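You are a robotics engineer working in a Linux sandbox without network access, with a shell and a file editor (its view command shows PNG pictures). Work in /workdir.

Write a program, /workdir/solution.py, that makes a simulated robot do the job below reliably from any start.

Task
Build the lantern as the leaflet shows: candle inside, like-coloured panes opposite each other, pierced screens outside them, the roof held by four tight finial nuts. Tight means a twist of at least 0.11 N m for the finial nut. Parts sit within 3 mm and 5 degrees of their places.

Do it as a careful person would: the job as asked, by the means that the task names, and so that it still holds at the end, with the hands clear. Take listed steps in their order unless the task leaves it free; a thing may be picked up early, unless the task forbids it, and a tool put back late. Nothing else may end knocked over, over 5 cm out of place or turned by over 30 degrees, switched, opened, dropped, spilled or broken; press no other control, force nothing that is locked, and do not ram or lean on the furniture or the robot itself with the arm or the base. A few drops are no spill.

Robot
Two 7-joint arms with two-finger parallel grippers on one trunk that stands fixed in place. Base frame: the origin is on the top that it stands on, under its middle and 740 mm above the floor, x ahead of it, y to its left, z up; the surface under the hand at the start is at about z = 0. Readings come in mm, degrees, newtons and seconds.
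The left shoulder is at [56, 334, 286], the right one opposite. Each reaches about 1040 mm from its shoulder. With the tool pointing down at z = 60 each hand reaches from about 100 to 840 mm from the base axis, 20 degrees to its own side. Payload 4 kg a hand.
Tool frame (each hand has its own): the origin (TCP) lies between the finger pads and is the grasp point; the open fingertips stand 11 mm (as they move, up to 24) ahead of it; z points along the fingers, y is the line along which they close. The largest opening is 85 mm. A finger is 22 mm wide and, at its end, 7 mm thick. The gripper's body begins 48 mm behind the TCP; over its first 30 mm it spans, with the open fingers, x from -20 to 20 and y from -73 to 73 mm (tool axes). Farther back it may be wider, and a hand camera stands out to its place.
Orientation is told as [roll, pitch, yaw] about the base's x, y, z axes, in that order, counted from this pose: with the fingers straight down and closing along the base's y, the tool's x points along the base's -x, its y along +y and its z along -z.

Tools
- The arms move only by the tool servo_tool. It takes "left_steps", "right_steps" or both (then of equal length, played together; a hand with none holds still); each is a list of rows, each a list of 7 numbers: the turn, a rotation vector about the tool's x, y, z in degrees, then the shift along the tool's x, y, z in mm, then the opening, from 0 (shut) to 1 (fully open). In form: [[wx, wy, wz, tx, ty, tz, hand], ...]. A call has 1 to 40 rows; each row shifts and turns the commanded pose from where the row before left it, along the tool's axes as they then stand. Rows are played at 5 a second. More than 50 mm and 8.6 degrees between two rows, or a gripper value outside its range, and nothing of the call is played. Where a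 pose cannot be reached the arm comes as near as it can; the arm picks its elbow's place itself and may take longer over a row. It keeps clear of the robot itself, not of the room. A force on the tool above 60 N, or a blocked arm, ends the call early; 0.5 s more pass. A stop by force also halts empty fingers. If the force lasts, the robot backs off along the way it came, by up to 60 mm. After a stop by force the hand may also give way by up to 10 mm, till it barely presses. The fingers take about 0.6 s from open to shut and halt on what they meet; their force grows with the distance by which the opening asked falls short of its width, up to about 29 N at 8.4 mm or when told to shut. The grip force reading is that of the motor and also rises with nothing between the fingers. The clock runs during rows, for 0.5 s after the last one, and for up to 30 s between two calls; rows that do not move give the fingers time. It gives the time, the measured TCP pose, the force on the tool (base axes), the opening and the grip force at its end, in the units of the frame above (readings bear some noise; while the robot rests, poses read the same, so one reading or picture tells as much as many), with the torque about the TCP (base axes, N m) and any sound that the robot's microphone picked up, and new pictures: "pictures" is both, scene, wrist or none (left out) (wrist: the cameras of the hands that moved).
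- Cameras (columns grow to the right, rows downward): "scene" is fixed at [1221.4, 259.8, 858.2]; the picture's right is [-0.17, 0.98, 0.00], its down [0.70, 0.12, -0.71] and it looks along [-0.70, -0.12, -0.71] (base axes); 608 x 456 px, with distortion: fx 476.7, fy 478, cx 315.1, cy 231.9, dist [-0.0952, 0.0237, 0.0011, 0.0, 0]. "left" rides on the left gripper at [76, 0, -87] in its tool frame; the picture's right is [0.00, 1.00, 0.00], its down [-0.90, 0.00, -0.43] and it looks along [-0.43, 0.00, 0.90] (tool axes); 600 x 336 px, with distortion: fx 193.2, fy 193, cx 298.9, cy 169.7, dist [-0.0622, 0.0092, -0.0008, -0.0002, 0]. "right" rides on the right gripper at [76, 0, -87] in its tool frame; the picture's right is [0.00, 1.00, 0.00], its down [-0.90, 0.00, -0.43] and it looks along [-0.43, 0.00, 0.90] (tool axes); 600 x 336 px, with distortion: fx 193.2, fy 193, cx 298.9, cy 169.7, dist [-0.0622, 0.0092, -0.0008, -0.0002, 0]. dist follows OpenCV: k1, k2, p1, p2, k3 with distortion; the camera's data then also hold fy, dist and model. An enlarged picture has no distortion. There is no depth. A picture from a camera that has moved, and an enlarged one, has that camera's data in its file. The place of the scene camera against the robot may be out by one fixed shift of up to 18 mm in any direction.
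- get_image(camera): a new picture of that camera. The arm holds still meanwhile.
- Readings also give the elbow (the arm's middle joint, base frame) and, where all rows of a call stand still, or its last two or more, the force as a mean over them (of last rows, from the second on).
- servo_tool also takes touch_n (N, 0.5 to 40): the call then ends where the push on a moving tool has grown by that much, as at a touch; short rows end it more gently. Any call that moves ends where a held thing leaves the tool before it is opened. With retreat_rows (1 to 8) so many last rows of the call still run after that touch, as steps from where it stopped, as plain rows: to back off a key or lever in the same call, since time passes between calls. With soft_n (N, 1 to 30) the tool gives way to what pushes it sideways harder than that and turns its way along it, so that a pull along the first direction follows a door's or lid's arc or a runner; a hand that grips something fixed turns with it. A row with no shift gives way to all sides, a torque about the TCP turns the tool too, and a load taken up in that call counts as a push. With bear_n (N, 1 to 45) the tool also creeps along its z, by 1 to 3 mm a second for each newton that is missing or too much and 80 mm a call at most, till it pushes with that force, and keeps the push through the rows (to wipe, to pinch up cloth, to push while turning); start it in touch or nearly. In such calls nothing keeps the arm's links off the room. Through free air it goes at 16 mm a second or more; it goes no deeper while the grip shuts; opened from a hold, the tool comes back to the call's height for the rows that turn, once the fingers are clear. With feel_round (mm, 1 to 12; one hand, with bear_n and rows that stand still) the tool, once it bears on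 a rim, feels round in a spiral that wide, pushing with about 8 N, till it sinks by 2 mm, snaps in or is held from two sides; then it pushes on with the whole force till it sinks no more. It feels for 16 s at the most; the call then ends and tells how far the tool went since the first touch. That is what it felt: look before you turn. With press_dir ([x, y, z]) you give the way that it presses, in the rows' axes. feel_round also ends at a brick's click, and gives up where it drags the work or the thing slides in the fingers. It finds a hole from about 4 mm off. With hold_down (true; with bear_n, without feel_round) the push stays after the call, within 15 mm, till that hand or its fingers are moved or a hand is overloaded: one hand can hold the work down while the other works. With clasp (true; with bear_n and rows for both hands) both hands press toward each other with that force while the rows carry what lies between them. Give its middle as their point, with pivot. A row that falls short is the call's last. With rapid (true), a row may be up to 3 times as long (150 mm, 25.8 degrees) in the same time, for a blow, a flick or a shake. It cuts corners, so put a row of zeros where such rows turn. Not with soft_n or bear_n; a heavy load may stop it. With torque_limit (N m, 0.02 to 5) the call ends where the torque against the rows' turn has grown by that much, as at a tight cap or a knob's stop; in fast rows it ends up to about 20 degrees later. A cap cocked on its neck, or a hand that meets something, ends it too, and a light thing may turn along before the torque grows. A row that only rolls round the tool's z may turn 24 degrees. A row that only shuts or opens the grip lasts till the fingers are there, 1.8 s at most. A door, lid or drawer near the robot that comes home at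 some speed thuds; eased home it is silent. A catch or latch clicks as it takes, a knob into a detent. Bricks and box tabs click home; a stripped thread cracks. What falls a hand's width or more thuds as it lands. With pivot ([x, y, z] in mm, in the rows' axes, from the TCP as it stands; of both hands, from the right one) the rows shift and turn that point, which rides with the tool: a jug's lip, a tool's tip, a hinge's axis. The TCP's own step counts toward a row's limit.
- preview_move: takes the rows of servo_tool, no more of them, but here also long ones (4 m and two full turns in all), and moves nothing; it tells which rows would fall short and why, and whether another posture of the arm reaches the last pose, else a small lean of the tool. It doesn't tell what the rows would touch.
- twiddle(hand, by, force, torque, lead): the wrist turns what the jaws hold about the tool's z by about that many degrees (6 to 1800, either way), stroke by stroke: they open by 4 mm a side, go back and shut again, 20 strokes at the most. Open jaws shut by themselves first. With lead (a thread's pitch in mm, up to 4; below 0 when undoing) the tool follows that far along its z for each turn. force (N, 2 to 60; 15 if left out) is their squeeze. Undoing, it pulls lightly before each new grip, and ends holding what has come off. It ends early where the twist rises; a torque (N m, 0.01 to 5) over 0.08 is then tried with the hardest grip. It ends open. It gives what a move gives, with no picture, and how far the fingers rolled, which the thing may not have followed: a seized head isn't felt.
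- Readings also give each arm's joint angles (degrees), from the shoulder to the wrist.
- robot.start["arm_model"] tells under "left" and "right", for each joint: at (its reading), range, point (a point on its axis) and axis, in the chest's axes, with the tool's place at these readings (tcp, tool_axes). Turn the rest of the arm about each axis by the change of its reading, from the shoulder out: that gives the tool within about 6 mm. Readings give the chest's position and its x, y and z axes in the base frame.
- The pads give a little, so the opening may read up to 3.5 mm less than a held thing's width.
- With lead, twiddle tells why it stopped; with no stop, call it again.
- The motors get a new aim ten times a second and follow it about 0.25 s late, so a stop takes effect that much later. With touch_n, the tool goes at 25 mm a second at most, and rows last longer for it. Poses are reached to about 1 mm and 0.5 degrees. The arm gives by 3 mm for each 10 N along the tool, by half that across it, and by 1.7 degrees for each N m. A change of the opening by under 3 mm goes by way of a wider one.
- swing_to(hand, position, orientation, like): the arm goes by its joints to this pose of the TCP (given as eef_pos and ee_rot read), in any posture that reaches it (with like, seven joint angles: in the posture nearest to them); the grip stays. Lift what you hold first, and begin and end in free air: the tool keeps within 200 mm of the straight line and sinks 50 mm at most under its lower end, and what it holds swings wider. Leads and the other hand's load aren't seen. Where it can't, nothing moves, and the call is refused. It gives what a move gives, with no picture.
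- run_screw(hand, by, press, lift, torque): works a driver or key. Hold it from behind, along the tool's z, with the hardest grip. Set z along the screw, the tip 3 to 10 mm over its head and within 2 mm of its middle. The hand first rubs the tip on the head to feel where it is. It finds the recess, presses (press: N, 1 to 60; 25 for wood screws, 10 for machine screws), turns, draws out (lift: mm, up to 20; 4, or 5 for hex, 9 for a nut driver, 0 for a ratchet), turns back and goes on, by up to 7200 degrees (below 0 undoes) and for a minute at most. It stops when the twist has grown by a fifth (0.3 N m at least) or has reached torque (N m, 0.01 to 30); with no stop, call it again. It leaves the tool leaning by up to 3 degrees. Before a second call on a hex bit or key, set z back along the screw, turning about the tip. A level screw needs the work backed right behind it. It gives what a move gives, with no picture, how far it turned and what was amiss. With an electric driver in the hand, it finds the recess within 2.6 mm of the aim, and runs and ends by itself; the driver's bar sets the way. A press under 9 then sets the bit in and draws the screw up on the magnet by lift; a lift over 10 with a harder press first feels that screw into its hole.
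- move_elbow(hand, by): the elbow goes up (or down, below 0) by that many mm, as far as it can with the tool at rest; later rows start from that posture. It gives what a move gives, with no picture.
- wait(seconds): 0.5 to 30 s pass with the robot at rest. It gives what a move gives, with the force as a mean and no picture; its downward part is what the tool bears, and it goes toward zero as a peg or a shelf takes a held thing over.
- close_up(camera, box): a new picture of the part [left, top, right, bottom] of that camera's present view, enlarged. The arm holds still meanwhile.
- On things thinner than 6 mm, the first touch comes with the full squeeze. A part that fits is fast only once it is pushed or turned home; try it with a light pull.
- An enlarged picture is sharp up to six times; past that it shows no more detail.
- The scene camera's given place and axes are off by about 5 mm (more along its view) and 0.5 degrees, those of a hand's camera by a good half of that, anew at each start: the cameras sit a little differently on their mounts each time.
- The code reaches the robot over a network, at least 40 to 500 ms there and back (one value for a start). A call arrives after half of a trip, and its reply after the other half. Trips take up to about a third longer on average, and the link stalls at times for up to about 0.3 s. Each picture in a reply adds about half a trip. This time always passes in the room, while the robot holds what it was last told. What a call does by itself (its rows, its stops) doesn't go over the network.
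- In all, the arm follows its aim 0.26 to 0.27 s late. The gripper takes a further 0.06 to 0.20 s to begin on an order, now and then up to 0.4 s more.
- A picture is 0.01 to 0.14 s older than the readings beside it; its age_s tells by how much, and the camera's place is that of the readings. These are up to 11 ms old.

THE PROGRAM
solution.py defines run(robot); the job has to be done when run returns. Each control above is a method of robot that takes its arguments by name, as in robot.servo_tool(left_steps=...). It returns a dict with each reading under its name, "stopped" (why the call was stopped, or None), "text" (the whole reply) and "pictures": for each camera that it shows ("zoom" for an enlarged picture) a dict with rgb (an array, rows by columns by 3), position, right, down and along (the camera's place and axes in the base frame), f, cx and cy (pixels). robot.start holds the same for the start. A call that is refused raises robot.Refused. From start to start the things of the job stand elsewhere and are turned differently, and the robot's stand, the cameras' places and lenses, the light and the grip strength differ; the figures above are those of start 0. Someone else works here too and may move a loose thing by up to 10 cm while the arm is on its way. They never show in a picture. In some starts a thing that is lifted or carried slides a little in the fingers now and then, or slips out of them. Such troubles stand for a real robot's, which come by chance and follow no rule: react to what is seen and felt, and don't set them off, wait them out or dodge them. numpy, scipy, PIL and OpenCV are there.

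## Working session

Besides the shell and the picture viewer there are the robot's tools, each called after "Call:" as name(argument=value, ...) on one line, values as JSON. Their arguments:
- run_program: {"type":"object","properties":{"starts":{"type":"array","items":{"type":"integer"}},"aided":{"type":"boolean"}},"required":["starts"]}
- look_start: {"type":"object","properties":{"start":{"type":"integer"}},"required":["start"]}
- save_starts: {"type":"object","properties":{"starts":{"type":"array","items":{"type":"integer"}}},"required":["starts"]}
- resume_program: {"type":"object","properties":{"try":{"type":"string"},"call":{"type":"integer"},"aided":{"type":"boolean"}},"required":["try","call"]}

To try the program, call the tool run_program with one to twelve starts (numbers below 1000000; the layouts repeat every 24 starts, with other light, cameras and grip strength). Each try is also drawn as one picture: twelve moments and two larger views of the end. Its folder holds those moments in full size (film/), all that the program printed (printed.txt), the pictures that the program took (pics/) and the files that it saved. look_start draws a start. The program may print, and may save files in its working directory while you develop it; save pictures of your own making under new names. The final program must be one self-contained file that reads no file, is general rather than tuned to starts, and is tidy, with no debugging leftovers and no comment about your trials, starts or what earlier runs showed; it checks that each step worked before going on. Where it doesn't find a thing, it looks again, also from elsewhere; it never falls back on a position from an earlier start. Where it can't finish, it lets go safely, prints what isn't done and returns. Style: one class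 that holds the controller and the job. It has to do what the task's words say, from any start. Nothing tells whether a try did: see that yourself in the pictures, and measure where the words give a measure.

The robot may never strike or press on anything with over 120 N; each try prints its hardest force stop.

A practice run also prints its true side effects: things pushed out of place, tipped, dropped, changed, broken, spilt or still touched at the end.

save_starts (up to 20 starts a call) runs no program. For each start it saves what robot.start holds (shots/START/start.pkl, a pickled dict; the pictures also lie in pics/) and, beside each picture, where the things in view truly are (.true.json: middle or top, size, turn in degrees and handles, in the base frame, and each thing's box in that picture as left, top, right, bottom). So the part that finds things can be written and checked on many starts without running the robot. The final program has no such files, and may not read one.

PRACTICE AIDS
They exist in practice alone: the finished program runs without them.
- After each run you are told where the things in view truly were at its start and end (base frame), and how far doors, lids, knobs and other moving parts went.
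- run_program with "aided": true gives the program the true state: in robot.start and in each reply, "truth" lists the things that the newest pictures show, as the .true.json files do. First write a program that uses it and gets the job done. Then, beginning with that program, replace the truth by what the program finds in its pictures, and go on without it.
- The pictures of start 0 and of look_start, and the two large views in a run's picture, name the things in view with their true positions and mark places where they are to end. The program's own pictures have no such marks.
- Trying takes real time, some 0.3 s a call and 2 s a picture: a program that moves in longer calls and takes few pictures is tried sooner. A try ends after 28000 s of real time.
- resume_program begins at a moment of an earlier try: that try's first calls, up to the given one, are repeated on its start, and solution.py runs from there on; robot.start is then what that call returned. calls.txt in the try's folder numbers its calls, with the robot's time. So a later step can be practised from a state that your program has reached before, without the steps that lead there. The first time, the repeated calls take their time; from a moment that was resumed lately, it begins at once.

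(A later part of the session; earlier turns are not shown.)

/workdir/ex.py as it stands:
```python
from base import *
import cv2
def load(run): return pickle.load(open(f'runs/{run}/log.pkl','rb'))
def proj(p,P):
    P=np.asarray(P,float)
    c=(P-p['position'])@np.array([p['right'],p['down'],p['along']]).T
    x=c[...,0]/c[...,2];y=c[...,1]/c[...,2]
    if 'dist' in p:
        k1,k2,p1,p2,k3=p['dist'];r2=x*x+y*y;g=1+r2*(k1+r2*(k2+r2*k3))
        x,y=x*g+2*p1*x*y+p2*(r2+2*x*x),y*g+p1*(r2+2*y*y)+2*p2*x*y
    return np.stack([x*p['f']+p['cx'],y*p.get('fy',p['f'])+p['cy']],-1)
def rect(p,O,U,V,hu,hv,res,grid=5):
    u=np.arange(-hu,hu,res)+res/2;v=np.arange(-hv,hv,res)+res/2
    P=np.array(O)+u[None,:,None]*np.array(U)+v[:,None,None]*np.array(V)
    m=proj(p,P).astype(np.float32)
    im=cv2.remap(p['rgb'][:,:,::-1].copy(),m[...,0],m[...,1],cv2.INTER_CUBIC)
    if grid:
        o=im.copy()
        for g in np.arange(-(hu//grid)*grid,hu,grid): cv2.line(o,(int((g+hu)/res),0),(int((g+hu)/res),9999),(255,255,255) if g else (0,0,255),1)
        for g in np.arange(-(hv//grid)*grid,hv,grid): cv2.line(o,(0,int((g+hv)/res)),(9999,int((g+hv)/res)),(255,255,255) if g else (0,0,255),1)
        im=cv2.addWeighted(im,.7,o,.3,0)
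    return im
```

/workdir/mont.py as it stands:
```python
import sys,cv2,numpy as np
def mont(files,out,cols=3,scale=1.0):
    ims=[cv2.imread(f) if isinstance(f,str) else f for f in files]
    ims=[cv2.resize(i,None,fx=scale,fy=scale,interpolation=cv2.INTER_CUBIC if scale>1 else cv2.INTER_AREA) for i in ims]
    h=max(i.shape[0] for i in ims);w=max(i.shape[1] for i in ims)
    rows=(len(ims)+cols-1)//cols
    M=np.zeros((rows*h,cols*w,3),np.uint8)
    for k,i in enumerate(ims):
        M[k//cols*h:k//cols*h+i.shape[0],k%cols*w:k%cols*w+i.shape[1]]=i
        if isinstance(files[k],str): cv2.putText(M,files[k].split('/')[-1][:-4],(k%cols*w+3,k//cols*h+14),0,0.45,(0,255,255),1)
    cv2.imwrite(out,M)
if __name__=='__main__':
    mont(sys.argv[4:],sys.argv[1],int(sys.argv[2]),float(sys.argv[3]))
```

```bash
cd /workdir; cat geo1.py; cat solution.py; cat tab.py; python3 tab.py
```

```text
from ex import *
from scipy.optimize import least_squares
from scipy.ndimage import map_coordinates, gaussian_filter
from mont import mont
L=[l for l in load('005_start0')+load('007_start0') if not l[0].startswith('full')]
names=['x','y','yaw','mx','my','mz','rx','ry','rz','a','w','top','bz','ro','ri','rh','fin0','fin1','fin2','fl','fz']
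x0=np.array([372.6,146.7,-17,0,0,0,0,0,0,54,8.2,142,10,29.5,25.5,18,-7.2,.25,6.9,5,142.])
def cam(p,x):
    C=np.array([p['right'],p['down'],p['along']]).T
    q=dict(p); q['position']=p['position']+C@x[3:6]; C=C@rv(x[6:9]); q['right'],q['down'],q['along']=C.T; return q
def model(x):
    d=dict(zip(names,x)); P=[];T=[];K=[]
    def seg(a,b,n,k):
        a=np.array(a,float);b=np.array(b,float)
        for t in np.linspace(.1,.9,n): P.append(a+t*(b-a));T.append((b-a)/np.linalg.norm(b-a));K.append(k)
    a,w,z=d['a'],d['w'],d['top']
    for sx in(1,-1):
        for sy in(1,-1):
            for e in(1,-1):
                seg([sx*a+e*w,sy*a-w,z],[sx*a+e*w,sy*a+w,z],8,0); seg([sx*a-w,sy*a+e*w,z],[sx*a+w,sy*a+e*w,z],8,0)
            for f in('fin0','fin1','fin2'):
                seg([sx*(a+d[f]),sy*(a-w-1),d['fz']],[sx*(a+d[f]),sy*(a-w-4.5),d['fz']],4,1)
                seg([sx*(a-w-1),sy*(a+d[f]),d['fz']],[sx*(a-w-4.5),sy*(a+d[f]),d['fz']],4,1)
    for e in(1,-1):
        seg([e*70,-35,d['bz']],[e*70,35,d['bz']],15,2);seg([-35,e*70,d['bz']],[35,e*70,d['bz']],15,2)
    for r in('ro','ri'):
        for t in np.arange(0,6.28,.2): P.append([d[r]*np.cos(t),d[r]*np.sin(t),d['rh']]);T.append([-np.sin(t),np.cos(t),0]);K.append(2)
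    Q=rz(x[2]); return np.array(P)@Q.T+[x[0],x[1],0],np.array(T)@Q.T,np.array(K)
x=x0.copy()
G=[gaussian_filter(np.log(p['rgb'].astype(float)+20),(.8,.8,0)) for _,_,p,_ in L]
for rng in(2,1.5,1,.8,.6,.6):
    obs=[];P,T,K=model(x)
    for (tag,_,p,_),g in zip(L,G):
        c=cam(p,x);u=proj(c,P);t=proj(c,P+T*.1)-u;t/=np.linalg.norm(t,axis=1)[:,None];n=t[:,::-1]*[1,-1]
        s=p['f']/np.linalg.norm(P-c['position'],axis=1)
        ok=(u[:,0]>15)&(u[:,0]<585)&(u[:,1]>15)&(u[:,1]<315)&((K==2) if tag[0]=='z' else (K<2)&(np.linalg.norm(u-[300,166],axis=1)<150))
        i=np.where(ok)[0];o=np.linspace(-1,1,41)[None]*rng*s[i,None]*(1+(K[i,None]==2)*.7)
        pr=lambda sh:np.stack([map_coordinates(g[...,ch],[u[i,1,None]+(o+sh)*n[i,1,None],u[i,0,None]+(o+sh)*n[i,0,None]],order=1) for ch in range(3)],-1)
        e=np.linalg.norm(pr(.7)-pr(-.7),axis=-1); rd=(2*pr(0)-pr(4)-pr(-4)).sum(-1)
        e=np.where(K[i,None]==1,rd,e);j=e.argmax(1);good=(e.max(1)>.08)&(j>0)&(j<40)
        i=i[good];obs.append((i,u[i]+n[i]*o[good,j[good]][:,None],n[i],s[i]))
    def res(x):
        P,_,_=model(x)
        return np.concatenate([((proj(cam(l[2],x),P[i])-m)*n).sum(1)/s for l,(i,m,n,s) in zip(L,obs)]+[(x-x0)*.01])
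    r=least_squares(res,x,loss='cauchy',f_scale=.2);x=r.x
    print(np.median(abs(r.fun)),dict(zip(names,x.round(2).tolist())))
pickle.dump(x,open('geo1.pkl','wb'))

ims=[];P,T,K=model(x)
for l in L[-15:]:
    im=l[2]['rgb'][:,:,::-1].copy()
    for u in proj(cam(l[2],x),P): cv2.circle(im,(int(u[0]*16),int(u[1]*16)),10,(0,255,0),-1,cv2.LINE_AA,4)
    ims.append(im)
mont(ims[:12],'pics/m.png',3)
import sys; sys.path.insert(0,'/workdir')
from mot import *
def run(robot):
    quiet(); b=M(robot)
    try: job(b)
    finally: b.save()
def job(b):
    F=np.array([372,148.4,0]); fy=-16.7
    b.travel('right',[350,-280,350],attitude(-120),300)
    h='left'
    b.move(h,[600,280,260],attitude(177))
    C=np.array([572,276,8.]); ry=-139
    y=b.best(h,C,[ry+90*k for k in range(4)])
    b.jaw[h]=50/85
    b.travel(h,C+[0,0,130],attitude(y),200)
    b.move(h,C+[0,0,78],touch_n=6)
    b.grip(h,0); b.move(h,C+[0,0,100],pace=10);  b.move(h,C+[0,0,200],rest=4)
    p,R=b.pose(h); b.zoom_at(h,p+R@[30,0,78],330,'roof held')
    y=b.best(h,F,[fy+90*k for k in range(4)])
    b.travel(h,F+[0,0,78+175],attitude(y),260)
    b.move(h,F+[0,0,78+165])
    p,R=b.pose(h); b.zoom_at(h,p+R@[30,0,78],330,'roof held'); b.zoom_at(h,p+R@[54,54,78],100,'hole'); b.zoom_at(h,p+R@[54,-54,78],100,'hole')
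    b.move(h,F+[0,0,78+140],pace=2,touch_n=6)
    b.grip(h,50); b.move(h,F+[0,0,290]); b.tr('roof frame')
    b.zoom_at(h,F+[0,0,150],330,'roof on')
    N=np.array([558,141,0.])
    b.jaw[h]=40/85
    b.travel(h,N+[0,0,80],attitude(150),290)
    b.move(h,N+[0,0,26],touch_n=6); b.grip(h,0); b.move(h,N+[0,0,100]);
    p,R=b.pose(h); b.zoom_at(h,p+R@[0,0,15],100,'nut held')
    S=F+spin(fy)@[54,54,0]; y=b.best(h,S,[fy+45,fy+225])
    b.travel(h,S+[0,0,26+175],attitude(y),270)
    b.zoom_at(h,S+[0,0,160],100,'nut over')
    b.move(h,S+[0,0,26+140],pace=1.5,touch_n=4); b.tr('nut frame')
    b.zoom_at(h,S+[0,0,160],100,'nut on'); b.zoom_at('scene',S+[0,0,160],100,'nut on')
    for i in range(3):
        b.note(h,b.robot.twiddle(hand=h,by=1800,lead=0.8,torque=0.15),'twiddle',True); b.tr('nut frame')
        b.zoom_at('scene',S+[0,0,160],100,'nut on')
import json,pickle
for s in range(24):
    T={}
    d=json.load(open(f'shots/{s}/pics/000_scene.true.json'))
    st=pickle.load(open(f'shots/{s}/start.pkl','rb'))
    print('---',s,st['left_eef_pos'],st['right_eef_pos'],st['pictures']['scene']['position'],st['pictures']['scene']['f'],st['pictures']['left']['f'], st['chest position'])
    for t in d['things']:
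        if 'screen' in t['name'] or 'pane' in t['name']:
            T.setdefault('s',[]).append((t['name'][:2],int(t['centre'][0]),int(t['centre'][1])))
            continue
        print('  ',t['name'],t['centre'],t['size'],t['yaw'],t['tilt'],t['foot_top_z'], [k for k in t if k not in('name','centre','size','yaw','tilt','foot_top_z','box')])
    print('  ',T)
--- 0 [396.2, 233.9, 286.9] [362.9, -99.1, 344.2] [1221.4  259.8  858.2] 476.7 193.2 [0.1, 0.2, 285.8]
   lantern frame [372.0, 148.0, 80.0] [140.0, 140.0, 160.0] -17.0 0 [0.0, 160.0] []
   pillar candle [726.0, 308.0, 51.0] [44.0, 44.0, 86.0] -8.0 0 [8.0, 94.0] []
   lantern roof [572.0, 276.0, 48.0] [138.0, 138.0, 80.0] -139.0 0 [8.0, 88.0] []
   finial nut [558.0, 141.0, 15.0] [22.0, 22.0, 30.0] 70.0 0 [0.0, 30.0] []
   finial nut [603.0, 2.0, 15.0] [22.0, 22.0, 30.0] -34.0 0 [0.0, 30.0] []
   finial nut [755.0, 163.0, 23.0] [22.0, 22.0, 30.0] 25.0 0 [8.0, 38.0] []
   finial nut [785.0, 102.0, 15.0] [22.0, 22.0, 30.0] 142.0 0 [0.0, 30.0] []
   lantern sheet board [286.0, -139.0, 15.0] [220.0, 260.0, 30.0] 48.0 0 [0.0, 30.0] []
   {'s': [('pi', 281, -242), ('pi', 316, -203), ('pi', 351, -164), ('pi', 386, -126), ('or', 185, -154), ('pu', 220, -115), ('or', 255, -77), ('pu', 290, -38)]}
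--- 1 [409.0, 210.1, 345.3] [450.7, -91.3, 306.2] [1323.2  169.   659.4] 463.9 193.2 [-0.1, 0.1, 285.9]
   lantern frame [374.0, 62.0, 80.0] [140.0, 140.0, 160.0] 142.0 0 [0.0, 160.0] []
   pillar candle [723.0, 388.0, 43.0] [44.0, 44.0, 86.0] 26.0 0 [0.0, 86.0] []
   lantern roof [584.0, 253.0, 48.0] [138.0, 138.0, 80.0] -139.0 0 [8.0, 88.0] []
   finial nut [621.0, 148.0, 23.0] [22.0, 22.0, 30.0] -164.0 0 [8.0, 38.0] []
   finial nut [777.0, 107.0, 10.0] [22.0, 22.0, 30.0] 125.0 126 [-9.0, 30.0] []
   finial nut [720.0, 251.0, 23.0] [22.0, 22.0, 30.0] 136.0 0 [8.0, 38.0] []
   finial nut [831.0, 285.0, 15.0] [22.0, 22.0, 30.0] -144.0 0 [0.0, 30.0] []
   lantern sheet board [279.0, -138.0, 15.0] [220.0, 260.0, 30.0] 45.0 0 [0.0, 30.0] []
   {'s': [('pi', 269, -240), ('pi', 306, -203), ('pi', 343, -166), ('pi', 380, -129), ('or', 178, -147), ('pu', 215, -110), ('or', 252, -73), ('pu', 289, -37)]}
--- 2 [454.5, 297.9, 313.2] [362.6, -99.7, 351.2] [1076.2   52.1  961.2] 447.2 193.2 [-0.1, -0.1, 285.9]
   lantern frame [361.0, 145.0, 80.0] [140.0, 140.0, 160.0] -149.0 0 [0.0, 160.0] []
   pillar candle [692.0, 426.0, 22.0] [44.0, 44.0, 86.0] -42.0 90 [-9.0, 53.0] []
   lantern roof [562.0, 237.0, 48.0] [138.0, 138.0, 80.0] -131.0 0 [8.0, 88.0] []
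   finial nut [717.0, 60.0, 15.0] [22.0, 22.0, 30.0] 168.0 0 [0.0, 30.0] []
   finial nut [700.0, 132.0, 23.0] [22.0, 22.0, 30.0] -173.0 0 [8.0, 38.0] []
   finial nut [689.0, 225.0, 23.0] [22.0, 22.0, 30.0] -125.0 0 [8.0, 38.0] []
   finial nut [786.0, 129.0, 15.0] [22.0, 22.0, 30.0] -117.0 0 [0.0, 30.0] []
   lantern leaflet [469.0, 519.0, 133.0] [420.0, 193.0, 265.0] 37.0 0 [0.0, 265.0] []
   {'s': [('pi', 255, -233), ('pi', 296, -201), ('pi', 338, -170), ('pi', 379, -138), ('or', 177, -129), ('pu', 218, -97), ('or', 260, -66), ('pu', 301, -34)]}
--- 3 [340.1, 160.9, 379.3] [443.4, -121.9, 293.6] [1154.9   78.3  945.8] 469.5 193.2 [-0.1, 0.1, 286.0]
   lantern frame [503.0, -29.0, 80.0] [140.0, 140.0, 160.0] -153.0 0 [0.0, 160.0] []
   pillar candle [746.0, 437.0, 22.0] [44.0, 44.0, 86.0] -59.0 90 [-9.0, 53.0] []
   lantern roof [587.0, 257.0, 48.0] [138.0, 138.0, 80.0] -143.0 0 [8.0, 88.0] []
   finial nut [470.0, 160.0, 15.0] [22.0, 22.0, 30.0] -19.0 0 [0.0, 30.0] []
   finial nut [658.0, 118.0, 23.0] [22.0, 22.0, 30.0] 50.0 0 [8.0, 38.0] []
   finial nut [763.0, 170.0, 23.0] [22.0, 22.0, 30.0] 95.0 0 [8.0, 38.0] []
   finial nut [711.0, 268.0, 23.0] [22.0, 22.0, 30.0] 108.0 0 [8.0, 38.0] []
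   lantern sheet board [276.0, -129.0, 15.0] [220.0, 260.0, 30.0] 45.0 0 [0.0, 30.0] []
   {'s': [('pi', 266, -231), ('pi', 303, -194), ('pi', 340, -158), ('pi', 376, -121), ('or', 175, -138), ('pu', 212, -101), ('or', 249, -65), ('pu', 285, -28)]}
--- 4 [376.8, 263.6, 375.6] [440.3, -132.6, 296.7] [1269.6  363.4  663.4] 487.8 193.2 [-0.2, -0.0, 285.9]
   lantern frame [355.0, 122.0, 80.0] [140.0, 140.0, 160.0] -1.0 0 [0.0, 160.0] []
   pillar candle [747.0, 410.0, 22.0] [44.0, 44.0, 86.0] 129.0 90 [-3.0, 47.0] []
   lantern roof [535.0, 264.0, 48.0] [138.0, 138.0, 80.0] 14.0 0 [8.0, 88.0] []
   finial nut [500.0, -19.0, 15.0] [22.0, 22.0, 30.0] -126.0 0 [0.0, 30.0] []
   finial nut [695.0, 93.0, 15.0] [22.0, 22.0, 30.0] -139.0 0 [0.0, 30.0] []
   finial nut [676.0, 198.0, 23.0] [22.0, 22.0, 30.0] 17.0 0 [8.0, 38.0] []
   finial nut [757.0, 177.0, 15.0] [22.0, 22.0, 30.0] 29.0 0 [0.0, 30.0] []
   lantern sheet board [229.0, -104.0, 15.0] [220.0, 260.0, 30.0] 49.0 0 [0.0, 30.0] []
   {'s': [('pi', 226, -207), ('pi', 260, -167), ('pi', 294, -128), ('pi', 328, -89), ('or', 129, -120), ('pu', 163, -81), ('or', 197, -42), ('pu', 231, -3)]}
--- 5 [440.5, 318.4, 292.6] [373.5, -44.1, 304.1] [1092.6  129.3  883.9] 441.2 193.2 [-0.0, -0.0, 286.0]
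   lantern frame [422.0, 49.0, 80.0] [140.0, 140.0, 160.0] -104.0 0 [0.0, 160.0] []
   pillar candle [563.0, 416.0, 51.0] [44.0, 44.0, 86.0] -158.0 0 [8.0, 94.0] []
   lantern roof [502.0, 304.0, 48.0] [138.0, 138.0, 80.0] -135.0 0 [8.0, 88.0] []
   finial nut [549.0, 115.0, 11.0] [22.0, 22.0, 30.0] 137.0 88 [-3.0, 25.0] []
   finial nut [622.0, 178.0, 23.0] [22.0, 22.0, 30.0] 38.0 0 [8.0, 38.0] []
   finial nut [682.0, 162.0, 15.0] [22.0, 22.0, 30.0] 119.0 0 [0.0, 30.0] []
   finial nut [716.0, 376.0, 15.0] [22.0, 22.0, 30.0] -36.0 0 [0.0, 30.0] []
   lantern roof board [569.0, 294.0, 4.0] [240.0, 280.0, 8.0] 45.0 0 [0.0, 8.0] []
   {'s': [('pi', 187, -180), ('pi', 223, -142), ('pi', 259, -104), ('pi', 294, -67), ('or', 94, -90), ('pu', 129, -52), ('or', 165, -15), ('pu', 200, 23)]}
--- 6 [333.0, 175.3, 381.1] [441.9, -127.5, 333.0] [ 540.6 -741.5  698.7] 541.6 193.2 [0.0, 0.1, 285.7]
   lantern frame [373.0, 111.0, 80.0] [140.0, 140.0, 160.0] -161.0 0 [0.0, 160.0] []
   pillar candle [760.0, 387.0, 22.0] [44.0, 44.0, 86.0] 130.0 90 [-3.0, 47.0] []
   lantern roof [618.0, 260.0, 48.0] [138.0, 138.0, 80.0] 42.0 0 [8.0, 88.0] []
   finial nut [605.0, 0.0, 15.0] [22.0, 22.0, 30.0] 13.0 0 [0.0, 30.0] []
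   finial nut [681.0, 149.0, 23.0] [22.0, 22.0, 30.0] -136.0 0 [8.0, 38.0] []
   finial nut [769.0, 135.0, 15.0] [22.0, 22.0, 30.0] 133.0 0 [0.0, 30.0] []
   finial nut [847.0, 166.0, 15.0] [22.0, 22.0, 30.0] 94.0 0 [0.0, 30.0] []
   lantern sheet board [274.0, -137.0, 15.0] [220.0, 260.0, 30.0] 40.0 0 [0.0, 30.0] []
   {'s': [('pi', 254, -237), ('pi', 294, -204), ('pi', 334, -171), ('pi', 375, -138), ('or', 172, -136), ('pu', 212, -103), ('or', 252, -70), ('pu', 293, -37)]}
--- 7 [481.0, 357.3, 293.9] [444.9, -116.4, 298.6] [1198.2  189.5  837.3] 473.3 193.2 [0.1, -0.1, 285.8]
   lantern frame [453.0, 42.0, 80.0] [140.0, 140.0, 160.0] 18.0 0 [0.0, 160.0] []
   pillar candle [695.0, 452.0, 22.0] [44.0, 44.0, 86.0] -40.0 90 [-3.0, 47.0] []
   lantern roof [538.0, 273.0, 48.0] [138.0, 138.0, 80.0] -136.0 0 [8.0, 88.0] []
   finial nut [618.0, 91.0, 23.0] [22.0, 22.0, 30.0] 24.0 0 [8.0, 38.0] []
   finial nut [637.0, 143.0, 23.0] [22.0, 22.0, 30.0] 173.0 0 [8.0, 38.0] []
   finial nut [654.0, 233.0, 23.0] [22.0, 22.0, 30.0] 24.0 0 [8.0, 38.0] []
   finial nut [775.0, 326.0, 15.0] [22.0, 22.0, 30.0] -1.0 0 [0.0, 30.0] []
   lantern leaflet [463.0, 523.0, 133.0] [420.0, 193.0, 265.0] 44.0 0 [0.0, 265.0] []
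   {'s': [('pi', 222, -191), ('pi', 261, -156), ('pi', 300, -121), ('pi', 338, -86), ('or', 136, -94), ('pu', 175, -59), ('or', 214, -24), ('pu', 252, 11)]}
--- 8 [456.3, 295.3, 346.8] [365.2, -89.9, 388.4] [ 450.2 -557.   866.7] 486.3 193.2 [0.0, -0.1, 285.9]
   lantern frame [453.0, 92.0, 80.0] [140.0, 140.0, 160.0] -133.0 0 [0.0, 160.0] []
   pillar candle [720.0, 445.0, 22.0] [44.0, 44.0, 86.0] 135.0 90 [-3.0, 47.0] []
   lantern roof [543.0, 302.0, 48.0] [138.0, 138.0, 80.0] -134.0 0 [8.0, 88.0] []
   finial nut [534.0, -25.0, 15.0] [22.0, 22.0, 30.0] 72.0 0 [0.0, 30.0] []
   finial nut [700.0, 122.0, 15.0] [22.0, 22.0, 30.0] 17.0 0 [0.0, 30.0] []
   finial nut [676.0, 249.0, 23.0] [22.0, 22.0, 30.0] -148.0 0 [8.0, 38.0] []
   finial nut [756.0, 167.0, 15.0] [22.0, 22.0, 30.0] -146.0 0 [0.0, 30.0] []
   lantern leaflet [436.0, 523.0, 133.0] [420.0, 193.0, 265.0] 51.0 0 [0.0, 265.0] []
   {'s': [('pi', 230, -208), ('pi', 265, -169), ('pi', 300, -131), ('pi', 334, -92), ('or', 134, -120), ('pu', 169, -81), ('or', 204, -43), ('pu', 239, -4)]}
--- 9 [348.6, 141.5, 377.1] [424.4, -177.7, 326.6] [1112.1   88.6  952.8] 455.2 193.2 [0.0, 0.0, 285.9]
   lantern frame [506.0, -20.0, 80.0] [140.0, 140.0, 160.0] -11.0 0 [0.0, 160.0] []
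   pillar candle [742.0, 396.0, 22.0] [44.0, 44.0, 86.0] 136.0 90 [-9.0, 53.0] []
   lantern roof [574.0, 243.0, 48.0] [138.0, 138.0, 80.0] -133.0 0 [8.0, 88.0] []
   finial nut [454.0, 120.0, 15.0] [22.0, 22.0, 30.0] -116.0 0 [0.0, 30.0] []
   finial nut [687.0, 38.0, 15.0] [22.0, 22.0, 30.0] -175.0 0 [0.0, 30.0] []
   finial nut [734.0, 164.0, 23.0] [22.0, 22.0, 30.0] -133.0 0 [8.0, 38.0] []
   finial nut [795.0, 224.0, 23.0] [22.0, 22.0, 30.0] 80.0 0 [8.0, 38.0] []
   lantern sheet board [275.0, -142.0, 15.0] [220.0, 260.0, 30.0] 38.0 0 [0.0, 30.0] []
   {'s': [('pi', 254, -242), ('pi', 294, -210), ('pi', 335, -178), ('pi', 376, -146), ('or', 174, -140), ('pu', 215, -107), ('or', 256, -75), ('pu', 296, -43)]}
--- 10 [397.4, 231.3, 370.1] [431.4, -158.9, 342.8] [1073.7  306.8  911.7] 426.5 193.2 [-0.0, 0.1, 285.9]
   lantern frame [454.0, 39.0, 80.0] [140.0, 140.0, 160.0] 145.0 0 [0.0, 160.0] []
   pillar candle [720.0, 356.0, 51.0] [44.0, 44.0, 86.0] -126.0 0 [8.0, 94.0] []
   lantern roof [565.0, 255.0, 48.0] [138.0, 138.0, 80.0] 56.0 0 [8.0, 88.0] []
   finial nut [560.0, -17.0, 15.0] [22.0, 22.0, 30.0] 152.0 0 [0.0, 30.0] []
   finial nut [734.0, 139.0, 23.0] [22.0, 22.0, 30.0] -97.0 0 [8.0, 38.0] []
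   finial nut [786.0, 199.0, 23.0] [22.0, 22.0, 30.0] -1.0 0 [8.0, 38.0] []
   finial nut [829.0, 243.0, 23.0] [22.0, 22.0, 30.0] 52.0 0 [8.0, 38.0] []
   lantern sheet board [266.0, -143.0, 15.0] [220.0, 260.0, 30.0] 49.0 0 [0.0, 30.0] []
   {'s': [('pi', 264, -245), ('pi', 298, -205), ('pi', 332, -166), ('pi', 366, -126), ('or', 166, -160), ('pu', 200, -120), ('or', 234, -81), ('pu', 268, -41)]}
--- 11 [489.7, 236.5, 282.8] [439.2, -135.9, 321.2] [1145.1  219.8  901.5] 453.2 193.2 [-0.2, 0.1, 285.7]
   lantern frame [477.0, 0.0, 80.0] [140.0, 140.0, 160.0] -57.0 0 [0.0, 160.0] []
   pillar candle [682.0, 301.0, 51.0] [44.0, 44.0, 86.0] -158.0 0 [8.0, 94.0] []
   lantern roof [565.0, 209.0, 48.0] [138.0, 138.0, 80.0] 168.0 0 [8.0, 88.0] []
   finial nut [619.0, -20.0, 15.0] [22.0, 22.0, 30.0] -18.0 0 [0.0, 30.0] []
   finial nut [734.0, 68.0, 10.0] [22.0, 22.0, 30.0] 158.0 126 [-11.0, 32.0] []
   finial nut [835.0, 185.0, 15.0] [22.0, 22.0, 30.0] -86.0 0 [0.0, 30.0] []
   finial nut [756.0, 251.0, 23.0] [22.0, 22.0, 30.0] 143.0 0 [8.0, 38.0] []
   lantern roof board [640.0, 223.0, 4.0] [240.0, 280.0, 8.0] 45.0 0 [0.0, 8.0] []
   {'s': [('pi', 271, -237), ('pi', 303, -196), ('pi', 336, -155), ('pi', 368, -115), ('or', 170, -155), ('pu', 202, -115), ('or', 234, -74), ('pu', 267, -33)]}
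--- 12 [444.8, 312.4, 307.9] [376.0, -9.5, 329.1] [1073.3  -51.6  876.3] 422.3 193.2 [0.1, -0.0, 285.8]
   lantern frame [307.0, 173.0, 80.0] [140.0, 140.0, 160.0] 25.0 0 [0.0, 160.0] []
   pillar candle [684.0, 481.0, 43.0] [44.0, 44.0, 86.0] 93.0 0 [0.0, 86.0] []
   lantern roof [544.0, 272.0, 48.0] [138.0, 138.0, 80.0] -134.0 0 [8.0, 88.0] []
   finial nut [454.0, 22.0, 15.0] [22.0, 22.0, 30.0] -172.0 0 [0.0, 30.0] []
   finial nut [686.0, 97.0, 15.0] [22.0, 22.0, 30.0] -136.0 0 [0.0, 30.0] []
   finial nut [735.0, 158.0, 15.0] [22.0, 22.0, 30.0] 176.0 0 [0.0, 30.0] []
   finial nut [787.0, 260.0, 23.0] [22.0, 22.0, 30.0] 1.0 0 [8.0, 38.0] []
   lantern leaflet [441.0, 531.0, 133.0] [420.0, 193.0, 265.0] 31.0 0 [0.0, 265.0] []
   {'s': [('pi', 222, -201), ('pi', 260, -165), ('pi', 297, -128), ('pi', 334, -92), ('or', 132, -107), ('pu', 170, -71), ('or', 207, -34), ('pu', 244, 2)]}
--- 13 [441.9, 316.6, 357.6] [368.3, -76.2, 349.1] [ 691.8 -517.5  937.6] 511.4 193.2 [0.1, -0.1, 285.7]
   lantern frame [385.0, 108.0, 80.0] [140.0, 140.0, 160.0] 129.0 0 [0.0, 160.0] []
   pillar candle [696.0, 410.0, 43.0] [44.0, 44.0, 86.0] 176.0 0 [0.0, 86.0] []
   lantern roof [586.0, 260.0, 48.0] [138.0, 138.0, 80.0] -137.0 0 [8.0, 88.0] []
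   finial nut [553.0, 1.0, 15.0] [22.0, 22.0, 30.0] 168.0 0 [0.0, 30.0] []
   finial nut [643.0, 31.0, 15.0] [22.0, 22.0, 30.0] -65.0 0 [0.0, 30.0] []
   finial nut [759.0, 122.0, 11.0] [22.0, 22.0, 30.0] 39.0 88 [-3.0, 25.0] []
   finial nut [722.0, 307.0, 23.0] [22.0, 22.0, 30.0] 153.0 0 [8.0, 38.0] []
   lantern leaflet [470.0, 523.0, 133.0] [420.0, 193.0, 265.0] 62.0 0 [0.0, 265.0] []
   {'s': [('pi', 273, -236), ('pi', 308, -197), ('pi', 343, -159), ('pi', 378, -120), ('or', 178, -147), ('pu', 213, -109), ('or', 248, -70), ('pu', 283, -32)]}
--- 14 [400.8, 225.6, 369.3] [535.7, -90.6, 281.9] [1229.6  441.4  725.6] 477.7 193.2 [-0.2, -0.1, 285.8]
   lantern frame [352.0, 130.0, 80.0] [140.0, 140.0, 160.0] 123.0 0 [0.0, 160.0] []
   pillar candle [737.0, 432.0, 43.0] [44.0, 44.0, 86.0] -118.0 0 [0.0, 86.0] []
   lantern roof [565.0, 194.0, 48.0] [138.0, 138.0, 80.0] 141.0 0 [8.0, 88.0] []
   finial nut [650.0, 69.0, 23.0] [22.0, 22.0, 30.0] -57.0 0 [8.0, 38.0] []
   finial nut [685.0, 86.0, 23.0] [22.0, 22.0, 30.0] 41.0 0 [8.0, 38.0] []
   finial nut [761.0, 137.0, 23.0] [22.0, 22.0, 30.0] 42.0 0 [8.0, 38.0] []
   finial nut [768.0, 369.0, 15.0] [22.0, 22.0, 30.0] 46.0 0 [0.0, 30.0] []
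   lantern sheet board [277.0, -128.0, 15.0] [220.0, 260.0, 30.0] 37.0 0 [0.0, 30.0] []
   {'s': [('pi', 253, -228), ('pi', 295, -196), ('pi', 336, -165), ('pi', 378, -134), ('or', 176, -123), ('pu', 217, -92), ('or', 258, -61), ('pu', 300, -29)]}
--- 15 [334.7, 705.3, 289.1] [372.0, -56.2, 326.0] [1138.2  509.2  782.9] 402.7 193.2 [0.0, -0.1, 285.8]
   lantern frame [395.0, 110.0, 80.0] [140.0, 140.0, 160.0] -65.0 0 [0.0, 160.0] []
   pillar candle [729.0, 418.0, 43.0] [44.0, 44.0, 86.0] -106.0 0 [0.0, 86.0] []
   lantern roof [565.0, 243.0, 48.0] [138.0, 138.0, 80.0] -135.0 0 [8.0, 88.0] []
   finial nut [624.0, 153.0, 23.0] [22.0, 22.0, 30.0] -58.0 0 [8.0, 38.0] []
   finial nut [716.0, 165.0, 23.0] [22.0, 22.0, 30.0] -125.0 0 [8.0, 38.0] []
   finial nut [699.0, 210.0, 23.0] [22.0, 22.0, 30.0] 106.0 0 [8.0, 38.0] []
   finial nut [834.0, 249.0, 15.0] [22.0, 22.0, 30.0] 59.0 0 [0.0, 30.0] []
   lantern leaflet [482.0, 511.0, 133.0] [420.0, 193.0, 265.0] 48.0 0 [0.0, 265.0] []
   {'s': [('pi', 277, -240), ('pi', 314, -203), ('pi', 350, -166), ('pi', 387, -129), ('or', 185, -148), ('pu', 222, -111), ('or', 258, -74), ('pu', 295, -37)]}
--- 16 [482.6, 249.8, 289.0] [350.1, -137.5, 376.3] [1378.6   94.9  665. ] 458.2 193.2 [0.1, -0.2, 285.7]
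   lantern frame [365.0, 124.0, 80.0] [140.0, 140.0, 160.0] 169.0 0 [0.0, 160.0] []
   pillar candle [683.0, 328.0, 51.0] [44.0, 44.0, 86.0] 152.0 0 [8.0, 94.0] []
   lantern roof [573.0, 233.0, 48.0] [138.0, 138.0, 80.0] -135.0 0 [8.0, 88.0] []
   finial nut [553.0, 25.0, 15.0] [22.0, 22.0, 30.0] -71.0 0 [0.0, 30.0] []
   finial nut [597.0, -12.0, 15.0] [22.0, 22.0, 30.0] 180.0 0 [0.0, 30.0] []
   finial nut [688.0, 190.0, 23.0] [22.0, 22.0, 30.0] -159.0 0 [8.0, 38.0] []
   finial nut [750.0, 257.0, 23.0] [22.0, 22.0, 30.0] 138.0 0 [8.0, 38.0] []
   lantern leaflet [504.0, 502.0, 133.0] [420.0, 193.0, 265.0] 46.0 0 [0.0, 265.0] []
   {'s': [('pi', 278, -244), ('pi', 312, -204), ('pi', 346, -165), ('pi', 379, -125), ('or', 180, -159), ('pu', 214, -119), ('or', 247, -80), ('pu', 281, -40)]}
--- 17 [371.4, 271.7, 384.9] [437.8, -140.0, 322.0] [ 506.6 -661.2  807.8] 522.0 193.2 [-0.3, 0.1, 285.8]
   lantern frame [360.0, 137.0, 80.0] [140.0, 140.0, 160.0] 81.0 0 [0.0, 160.0] []
   pillar candle [697.0, 322.0, 51.0] [44.0, 44.0, 86.0] 144.0 0 [8.0, 94.0] []
   lantern roof [568.0, 244.0, 48.0] [138.0, 138.0, 80.0] -136.0 0 [8.0, 88.0] []
   finial nut [716.0, 61.0, 15.0] [22.0, 22.0, 30.0] -66.0 0 [0.0, 30.0] []
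   finial nut [756.0, 94.0, 15.0] [22.0, 22.0, 30.0] -3.0 0 [0.0, 30.0] []
   finial nut [744.0, 211.0, 23.0] [22.0, 22.0, 30.0] 67.0 0 [8.0, 38.0] []
   finial nut [731.0, 273.0, 23.0] [22.0, 22.0, 30.0] -72.0 0 [8.0, 38.0] []
   lantern sheet board [268.0, -138.0, 15.0] [220.0, 260.0, 30.0] 47.0 0 [0.0, 30.0] []
   {'s': [('pi', 262, -240), ('pi', 298, -202), ('pi', 333, -164), ('pi', 368, -126), ('or', 168, -151), ('pu', 203, -113), ('or', 239, -75), ('pu', 274, -37)]}
--- 18 [336.1, 169.4, 389.1] [439.4, -135.1, 296.2] [1644.9  129.3  878.7] 568.9 193.2 [0.1, 0.1, 285.8]
   lantern frame [450.0, 45.0, 80.0] [140.0, 140.0, 160.0] -102.0 0 [0.0, 160.0] []
   pillar candle [677.0, 351.0, 51.0] [44.0, 44.0, 86.0] -88.0 0 [8.0, 94.0] []
   lantern roof [572.0, 243.0, 48.0] [138.0, 138.0, 80.0] -132.0 0 [8.0, 88.0] []
   finial nut [572.0, -21.0, 15.0] [22.0, 22.0, 30.0] 159.0 0 [0.0, 30.0] []
   finial nut [740.0, 76.0, 15.0] [22.0, 22.0, 30.0] -71.0 0 [0.0, 30.0] []
   finial nut [723.0, 200.0, 23.0] [22.0, 22.0, 30.0] -132.0 0 [8.0, 38.0] []
   finial nut [695.0, 274.0, 23.0] [22.0, 22.0, 30.0] 12.0 0 [8.0, 38.0] []
   lantern sheet board [275.0, -132.0, 15.0] [220.0, 260.0, 30.0] 46.0 0 [0.0, 30.0] []
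   {'s': [('pi', 267, -234), ('pi', 303, -196), ('pi', 339, -159), ('pi', 375, -122), ('or', 174, -142), ('pu', 210, -105), ('or', 247, -68), ('pu', 283, -30)]}
--- 19 [478.4, 258.5, 328.1] [434.3, -150.8, 328.4] [1097.7  137.   919.6] 457.9 193.2 [-0.1, 0.1, 285.7]
   lantern frame [466.0, 14.0, 80.0] [140.0, 140.0, 160.0] 98.0 0 [0.0, 160.0] []
   pillar candle [723.0, 283.0, 51.0] [44.0, 44.0, 86.0] 168.0 0 [8.0, 94.0] []
   lantern roof [547.0, 239.0, 48.0] [138.0, 138.0, 80.0] -8.0 0 [8.0, 88.0] []
   finial nut [597.0, 97.0, 23.0] [22.0, 22.0, 30.0] 106.0 0 [8.0, 38.0] []
   finial nut [652.0, 143.0, 23.0] [22.0, 22.0, 30.0] -39.0 0 [8.0, 38.0] []
   finial nut [786.0, 164.0, 11.0] [22.0, 22.0, 30.0] -165.0 88 [-3.0, 25.0] []
   finial nut [731.0, 390.0, 15.0] [22.0, 22.0, 30.0] -161.0 0 [0.0, 30.0] []
   lantern roof board [621.0, 239.0, 4.0] [240.0, 280.0, 8.0] 45.0 0 [0.0, 8.0] []
   {'s': [('pi', 231, -216), ('pi', 265, -177), ('pi', 299, -137), ('pi', 333, -98), ('or', 133, -130), ('pu', 167, -91), ('or', 201, -52), ('pu', 235, -12)]}
--- 20 [389.2, 245.3, 372.9] [434.9, -149.9, 304.2] [1165.3  157.2  813.7] 422.9 193.2 [0.3, -0.1, 285.6]
   lantern frame [466.0, 46.0, 80.0] [140.0, 140.0, 160.0] -72.0 0 [0.0, 160.0] []
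   pillar candle [785.0, 368.0, 43.0] [44.0, 44.0, 86.0] -132.0 0 [0.0, 86.0] []
   lantern roof [554.0, 248.0, 48.0] [138.0, 138.0, 80.0] -63.0 0 [8.0, 88.0] []
   finial nut [666.0, 62.0, 23.0] [22.0, 22.0, 30.0] 130.0 0 [8.0, 38.0] []
   finial nut [745.0, 140.0, 23.0] [22.0, 22.0, 30.0] 26.0 0 [8.0, 38.0] []
   finial nut [714.0, 214.0, 23.0] [22.0, 22.0, 30.0] -31.0 0 [8.0, 38.0] []
   finial nut [858.0, 261.0, 15.0] [22.0, 22.0, 30.0] -116.0 0 [0.0, 30.0] []
   lantern sheet board [265.0, -134.0, 15.0] [220.0, 260.0, 30.0] 46.0 0 [0.0, 30.0] []
   {'s': [('pi', 257, -236), ('pi', 293, -198), ('pi', 329, -161), ('pi', 365, -123), ('or', 164, -145), ('pu', 200, -107), ('or', 236, -70), ('pu', 272, -32)]}
--- 21 [388.3, 246.7, 378.8] [349.6, -139.1, 376.6] [  685.9 -1074.6   835.5] 568.9 193.2 [0.1, -0.2, 285.5]
   lantern frame [491.0, 35.0, 80.0] [140.0, 140.0, 160.0] -70.0 0 [0.0, 160.0] []
   pillar candle [617.0, 361.0, 51.0] [44.0, 44.0, 86.0] -172.0 0 [8.0, 94.0] []
   lantern roof [573.0, 233.0, 48.0] [138.0, 138.0, 80.0] -135.0 0 [8.0, 88.0] []
   finial nut [697.0, 49.0, 15.0] [22.0, 22.0, 30.0] -172.0 0 [0.0, 30.0] []
   finial nut [759.0, 107.0, 15.0] [22.0, 22.0, 30.0] 43.0 0 [0.0, 30.0] []
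   finial nut [701.0, 243.0, 23.0] [22.0, 22.0, 30.0] 119.0 0 [8.0, 38.0] []
   finial nut [772.0, 321.0, 15.0] [22.0, 22.0, 30.0] 89.0 0 [0.0, 30.0] []
   lantern sheet board [285.0, -145.0, 15.0] [220.0, 260.0, 30.0] 41.0 0 [0.0, 30.0] []
   {'s': [('pi', 268, -246), ('pi', 307, -212), ('pi', 347, -178), ('pi', 386, -144), ('or', 184, -147), ('pu', 223, -113), ('or', 263, -79), ('pu', 302, -45)]}
--- 22 [417.9, 192.1, 324.3] [367.0, -81.7, 349.6] [ 508.2 -539.   871. ] 466.6 193.2 [-0.0, 0.1, 285.8]
   lantern frame [425.0, 25.0, 80.0] [140.0, 140.0, 160.0] 65.0 0 [0.0, 160.0] []
   pillar candle [784.0, 406.0, 22.0] [44.0, 44.0, 86.0] -52.0 90 [-3.0, 47.0] []
   lantern roof [578.0, 241.0, 48.0] [138.0, 138.0, 80.0] 44.0 0 [8.0, 88.0] []
   finial nut [621.0, 32.0, 15.0] [22.0, 22.0, 30.0] -116.0 0 [0.0, 30.0] []
   finial nut [719.0, 229.0, 23.0] [22.0, 22.0, 30.0] -87.0 0 [8.0, 38.0] []
   finial nut [770.0, 120.0, 15.0] [22.0, 22.0, 30.0] -121.0 0 [0.0, 30.0] []
   finial nut [777.0, 287.0, 23.0] [22.0, 22.0, 30.0] 93.0 0 [8.0, 38.0] []
   lantern sheet board [279.0, -138.0, 15.0] [220.0, 260.0, 30.0] 45.0 0 [0.0, 30.0] []
   {'s': [('pi', 269, -240), ('pi', 306, -203), ('pi', 343, -166), ('pi', 380, -129), ('or', 178, -147), ('pu', 215, -110), ('or', 252, -73), ('pu', 289, -37)]}
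--- 23 [418.5, 190.5, 353.4] [357.5, -117.0, 362.7] [1059.3  377.7  915.7] 440.1 193.2 [0.1, -0.2, 285.7]
   lantern frame [484.0, -5.0, 80.0] [140.0, 140.0, 160.0] 90.0 0 [0.0, 160.0] []
   pillar candle [714.0, 387.0, 43.0] [44.0, 44.0, 86.0] -113.0 0 [0.0, 86.0] []
   lantern roof [557.0, 237.0, 48.0] [138.0, 138.0, 80.0] -139.0 0 [8.0, 88.0] []
   finial nut [600.0, 144.0, 23.0] [22.0, 22.0, 30.0] -54.0 0 [8.0, 38.0] []
   finial nut [707.0, 37.0, 15.0] [22.0, 22.0, 30.0] -108.0 0 [0.0, 30.0] []
   finial nut [710.0, 132.0, 23.0] [22.0, 22.0, 30.0] -13.0 0 [8.0, 38.0] []
   finial nut [815.0, 242.0, 15.0] [22.0, 22.0, 30.0] 157.0 0 [0.0, 30.0] []
   lantern sheet board [281.0, -138.0, 15.0] [220.0, 260.0, 30.0] 50.0 0 [0.0, 30.0] []
   {'s': [('pi', 280, -240), ('pi', 313, -201), ('pi', 347, -161), ('pi', 381, -122), ('or', 181, -155), ('pu', 215, -115), ('or', 249, -76), ('pu', 283, -36)]}
```

View /workdir/start0/pics/000_scene.png

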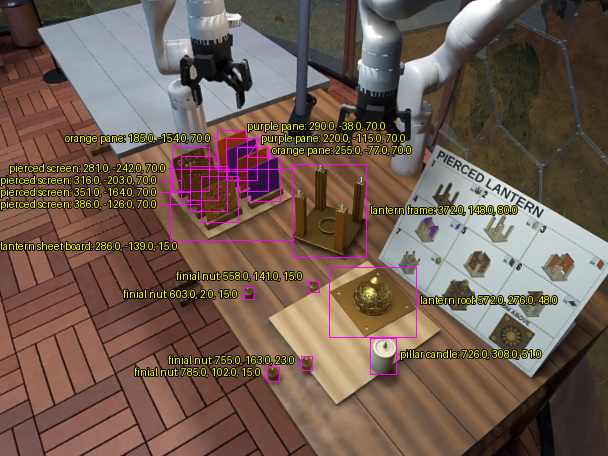

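```bash
cd /workdir; python3 -c "
from ex import *
from mont import mont
for r in ['006_start0','010_start0','012_start0','005_start0']:
    L=load(r); print(r,[(i,l[0],l[1]) for i,l in enumerate(L)])
L=load('006_start0')
mont([l[2]['rgb'][:,:,::-1] for l in L][:12],'pics/m.png',3)
"; ls start0/pics; cat shots/0/pics/000_scene.true.json | head -c 1500
```

```text
006_start0 [(0, 'full', 'right'), (1, 'full', 'left'), (2, 'full', 'left'), (3, 'full', 'left'), (4, 'full', 'left'), (5, 'roof', 'left'), (6, 'knob', 'left'), (7, 'full', 'left'), (8, 'roof', 'left'), (9, 'knob', 'left'), (10, 'full', 'left'), (11, 'nut', 'left'), (12, 'full', 'left'), (13, 'nut', 'left'), (14, 'full', 'left'), (15, 'candle', 'left'), (16, 'full', 'right'), (17, 'rack', 'right'), (18, 'full', 'right'), (19, 'rack', 'right'), (20, 'full', 'right'), (21, 'rack', 'right'), (22, 'full', 'right'), (23, 'rack', 'right'), (24, 'full', 'right'), (25, 'rack', 'right')]
010_start0 [(0, 'candle held', 'left'), (1, 'candle over', 'left'), (2, '', 'scene'), (3, 'sheet', 'right'), (4, 'held', 'right'), (5, 'held foot', 'right'), (6, '', 'scene'), (7, 'sheet', 'right'), (8, 'held', 'right'), (9, 'held foot', 'right'), (10, '', 'scene'), (11, 'sheet', 'right'), (12, 'held', 'right'), (13, 'held foot', 'right'), (14, '', 'scene'), (15, 'sheet', 'right'), (16, 'held', 'right'), (17, 'held foot', 'right'), (18, '', 'scene'), (19, 'sheet', 'right'), (20, 'held', 'right'), (21, 'held foot', 'right'), (22, '', 'scene'), (23, 'sheet', 'right'), (24, 'held', 'right'), (25, 'held foot', 'right'), (26, '', 'scene'), (27, 'sheet', 'right'), (28, 'held', 'right'), (29, 'held foot', 'right'), (30, '', 'scene'), (31, 'sheet', 'right'), (32, 'held', 'right'), (33, 'held foot', 'right'), (34, '', 'scene')]
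012_start0 [(0, 'roof held', 'left'), (1, 'roof held', 'left'), (2, 'hole', 'left'), (3, 'hole', 'left'), (4, 'roof on', 'left'), (5, 'nut held', 'left'), (6, 'nut over', 'left'), (7, 'nut on', 'left'), (8, 'nut on', 'scene'), (9, 'nut on', 'scene'), (10, 'nut on', 'scene'), (11, 'nut on', 'scene')]
005_start0 [(0, 'full0', 'left'), (1, 'z0', 'left'), (2, 'post0_1_1', 'left'), (3, 'post0_1_-1', 'left'), (4, 'post0_-1_1', 'left'), (5, 'post0_-1_-1', 'left'), (6, 'full90', 'left'), (7, 'z90', 'left'), (8, 'post90_1_1', 'left'), (9, 'post90_1_-1', 'left'), (10, 'post90_-1_1', 'left'), (11, 'post90_-1_-1', 'left'), (12, 'full180', 'left'), (13, 'z180', 'left'), (14, 'post180_1_1', 'left'), (15, 'post180_1_-1', 'left'), (16, 'post180_-1_1', 'left'), (17, 'post180_-1_-1', 'left'), (18, 'full-90', 'left'), (19, 'z-90', 'left'), (20, 'post-90_1_1', 'left'), (21, 'post-90_1_-1', 'left'), (22, 'post-90_-1_1', 'left'), (23, 'post-90_-1_-1', 'left')]
000_left.json
000_left.png
000_right.json
000_right.png
000_scene.json
000_scene.png
{"time_s": 0.0, "things": [{"name": "lantern frame", "centre": [372.0, 148.0, 80.0], "size": [140.0, 140.0, 160.0], "yaw": -17.0, "tilt": 0, "foot_top_z": [0.0, 160.0], "box": [292, 164, 366, 257]}, {"name": "pierced screen", "centre": [281.0, -242.0, 70.0], "size": [90.0, 2.0, 124.0], "yaw": -42.0, "tilt": 1, "foot_top_z": [8.0, 132.0], "box": [172, 147, 209, 191]}, {"name": "pierced screen", "centre": [316.0, -203.0, 70.0], "size": [90.0, 2.0, 124.0], "yaw": -42.0, "tilt": 1, "foot_top_z": [8.0, 132.0], "box": [181, 156, 218, 200]}, {"name": "pierced screen", "centre": [351.0, -164.0, 70.0], "size": [90.0, 2.0, 124.0], "yaw": -42.0, "tilt": 1, "foot_top_z": [8.0, 132.0], "box": [190, 166, 227, 211]}, {"name": "pierced screen", "centre": [386.0, -126.0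, 70.0], "size": [90.0, 2.0, 124.0], "yaw": -42.0, "tilt": 1, "foot_top_z": [8.0, 132.0], "box": [201, 176, 238, 222]}, {"name": "orange pane", "centre": [185.0, -154.0, 70.0], "size": [90.0, 3.0, 124.0], "yaw": -42.0, "tilt": 0, "foot_top_z": [8.0, 132.0], "box": [217, 130, 247, 171]}, {"name": "purple pane", "centre": [220.0, -115.0, 70.0], "size": [90.0, 3.0, 124.0], "yaw": -42.0, "tilt": 0, "foot_top_z": [8.0, 132.0], "box": [226, 138, 257, 180]}, {"name": "orange pane", "centre": [255.0, -77.0, 70.0], "size": [90.0, 3.0, 124.0], "yaw": -42.0, "tilt": 0, "foot_top_z": [8.0, 132.0], "box": [237, 147, 268, 191]}, {"name": "purple pane", "centre": [290.0, -38.0, 70.0], "size": [90.0, 3.0, 124.0], "yaw": -42.0, "tilt": 0, "foot
```

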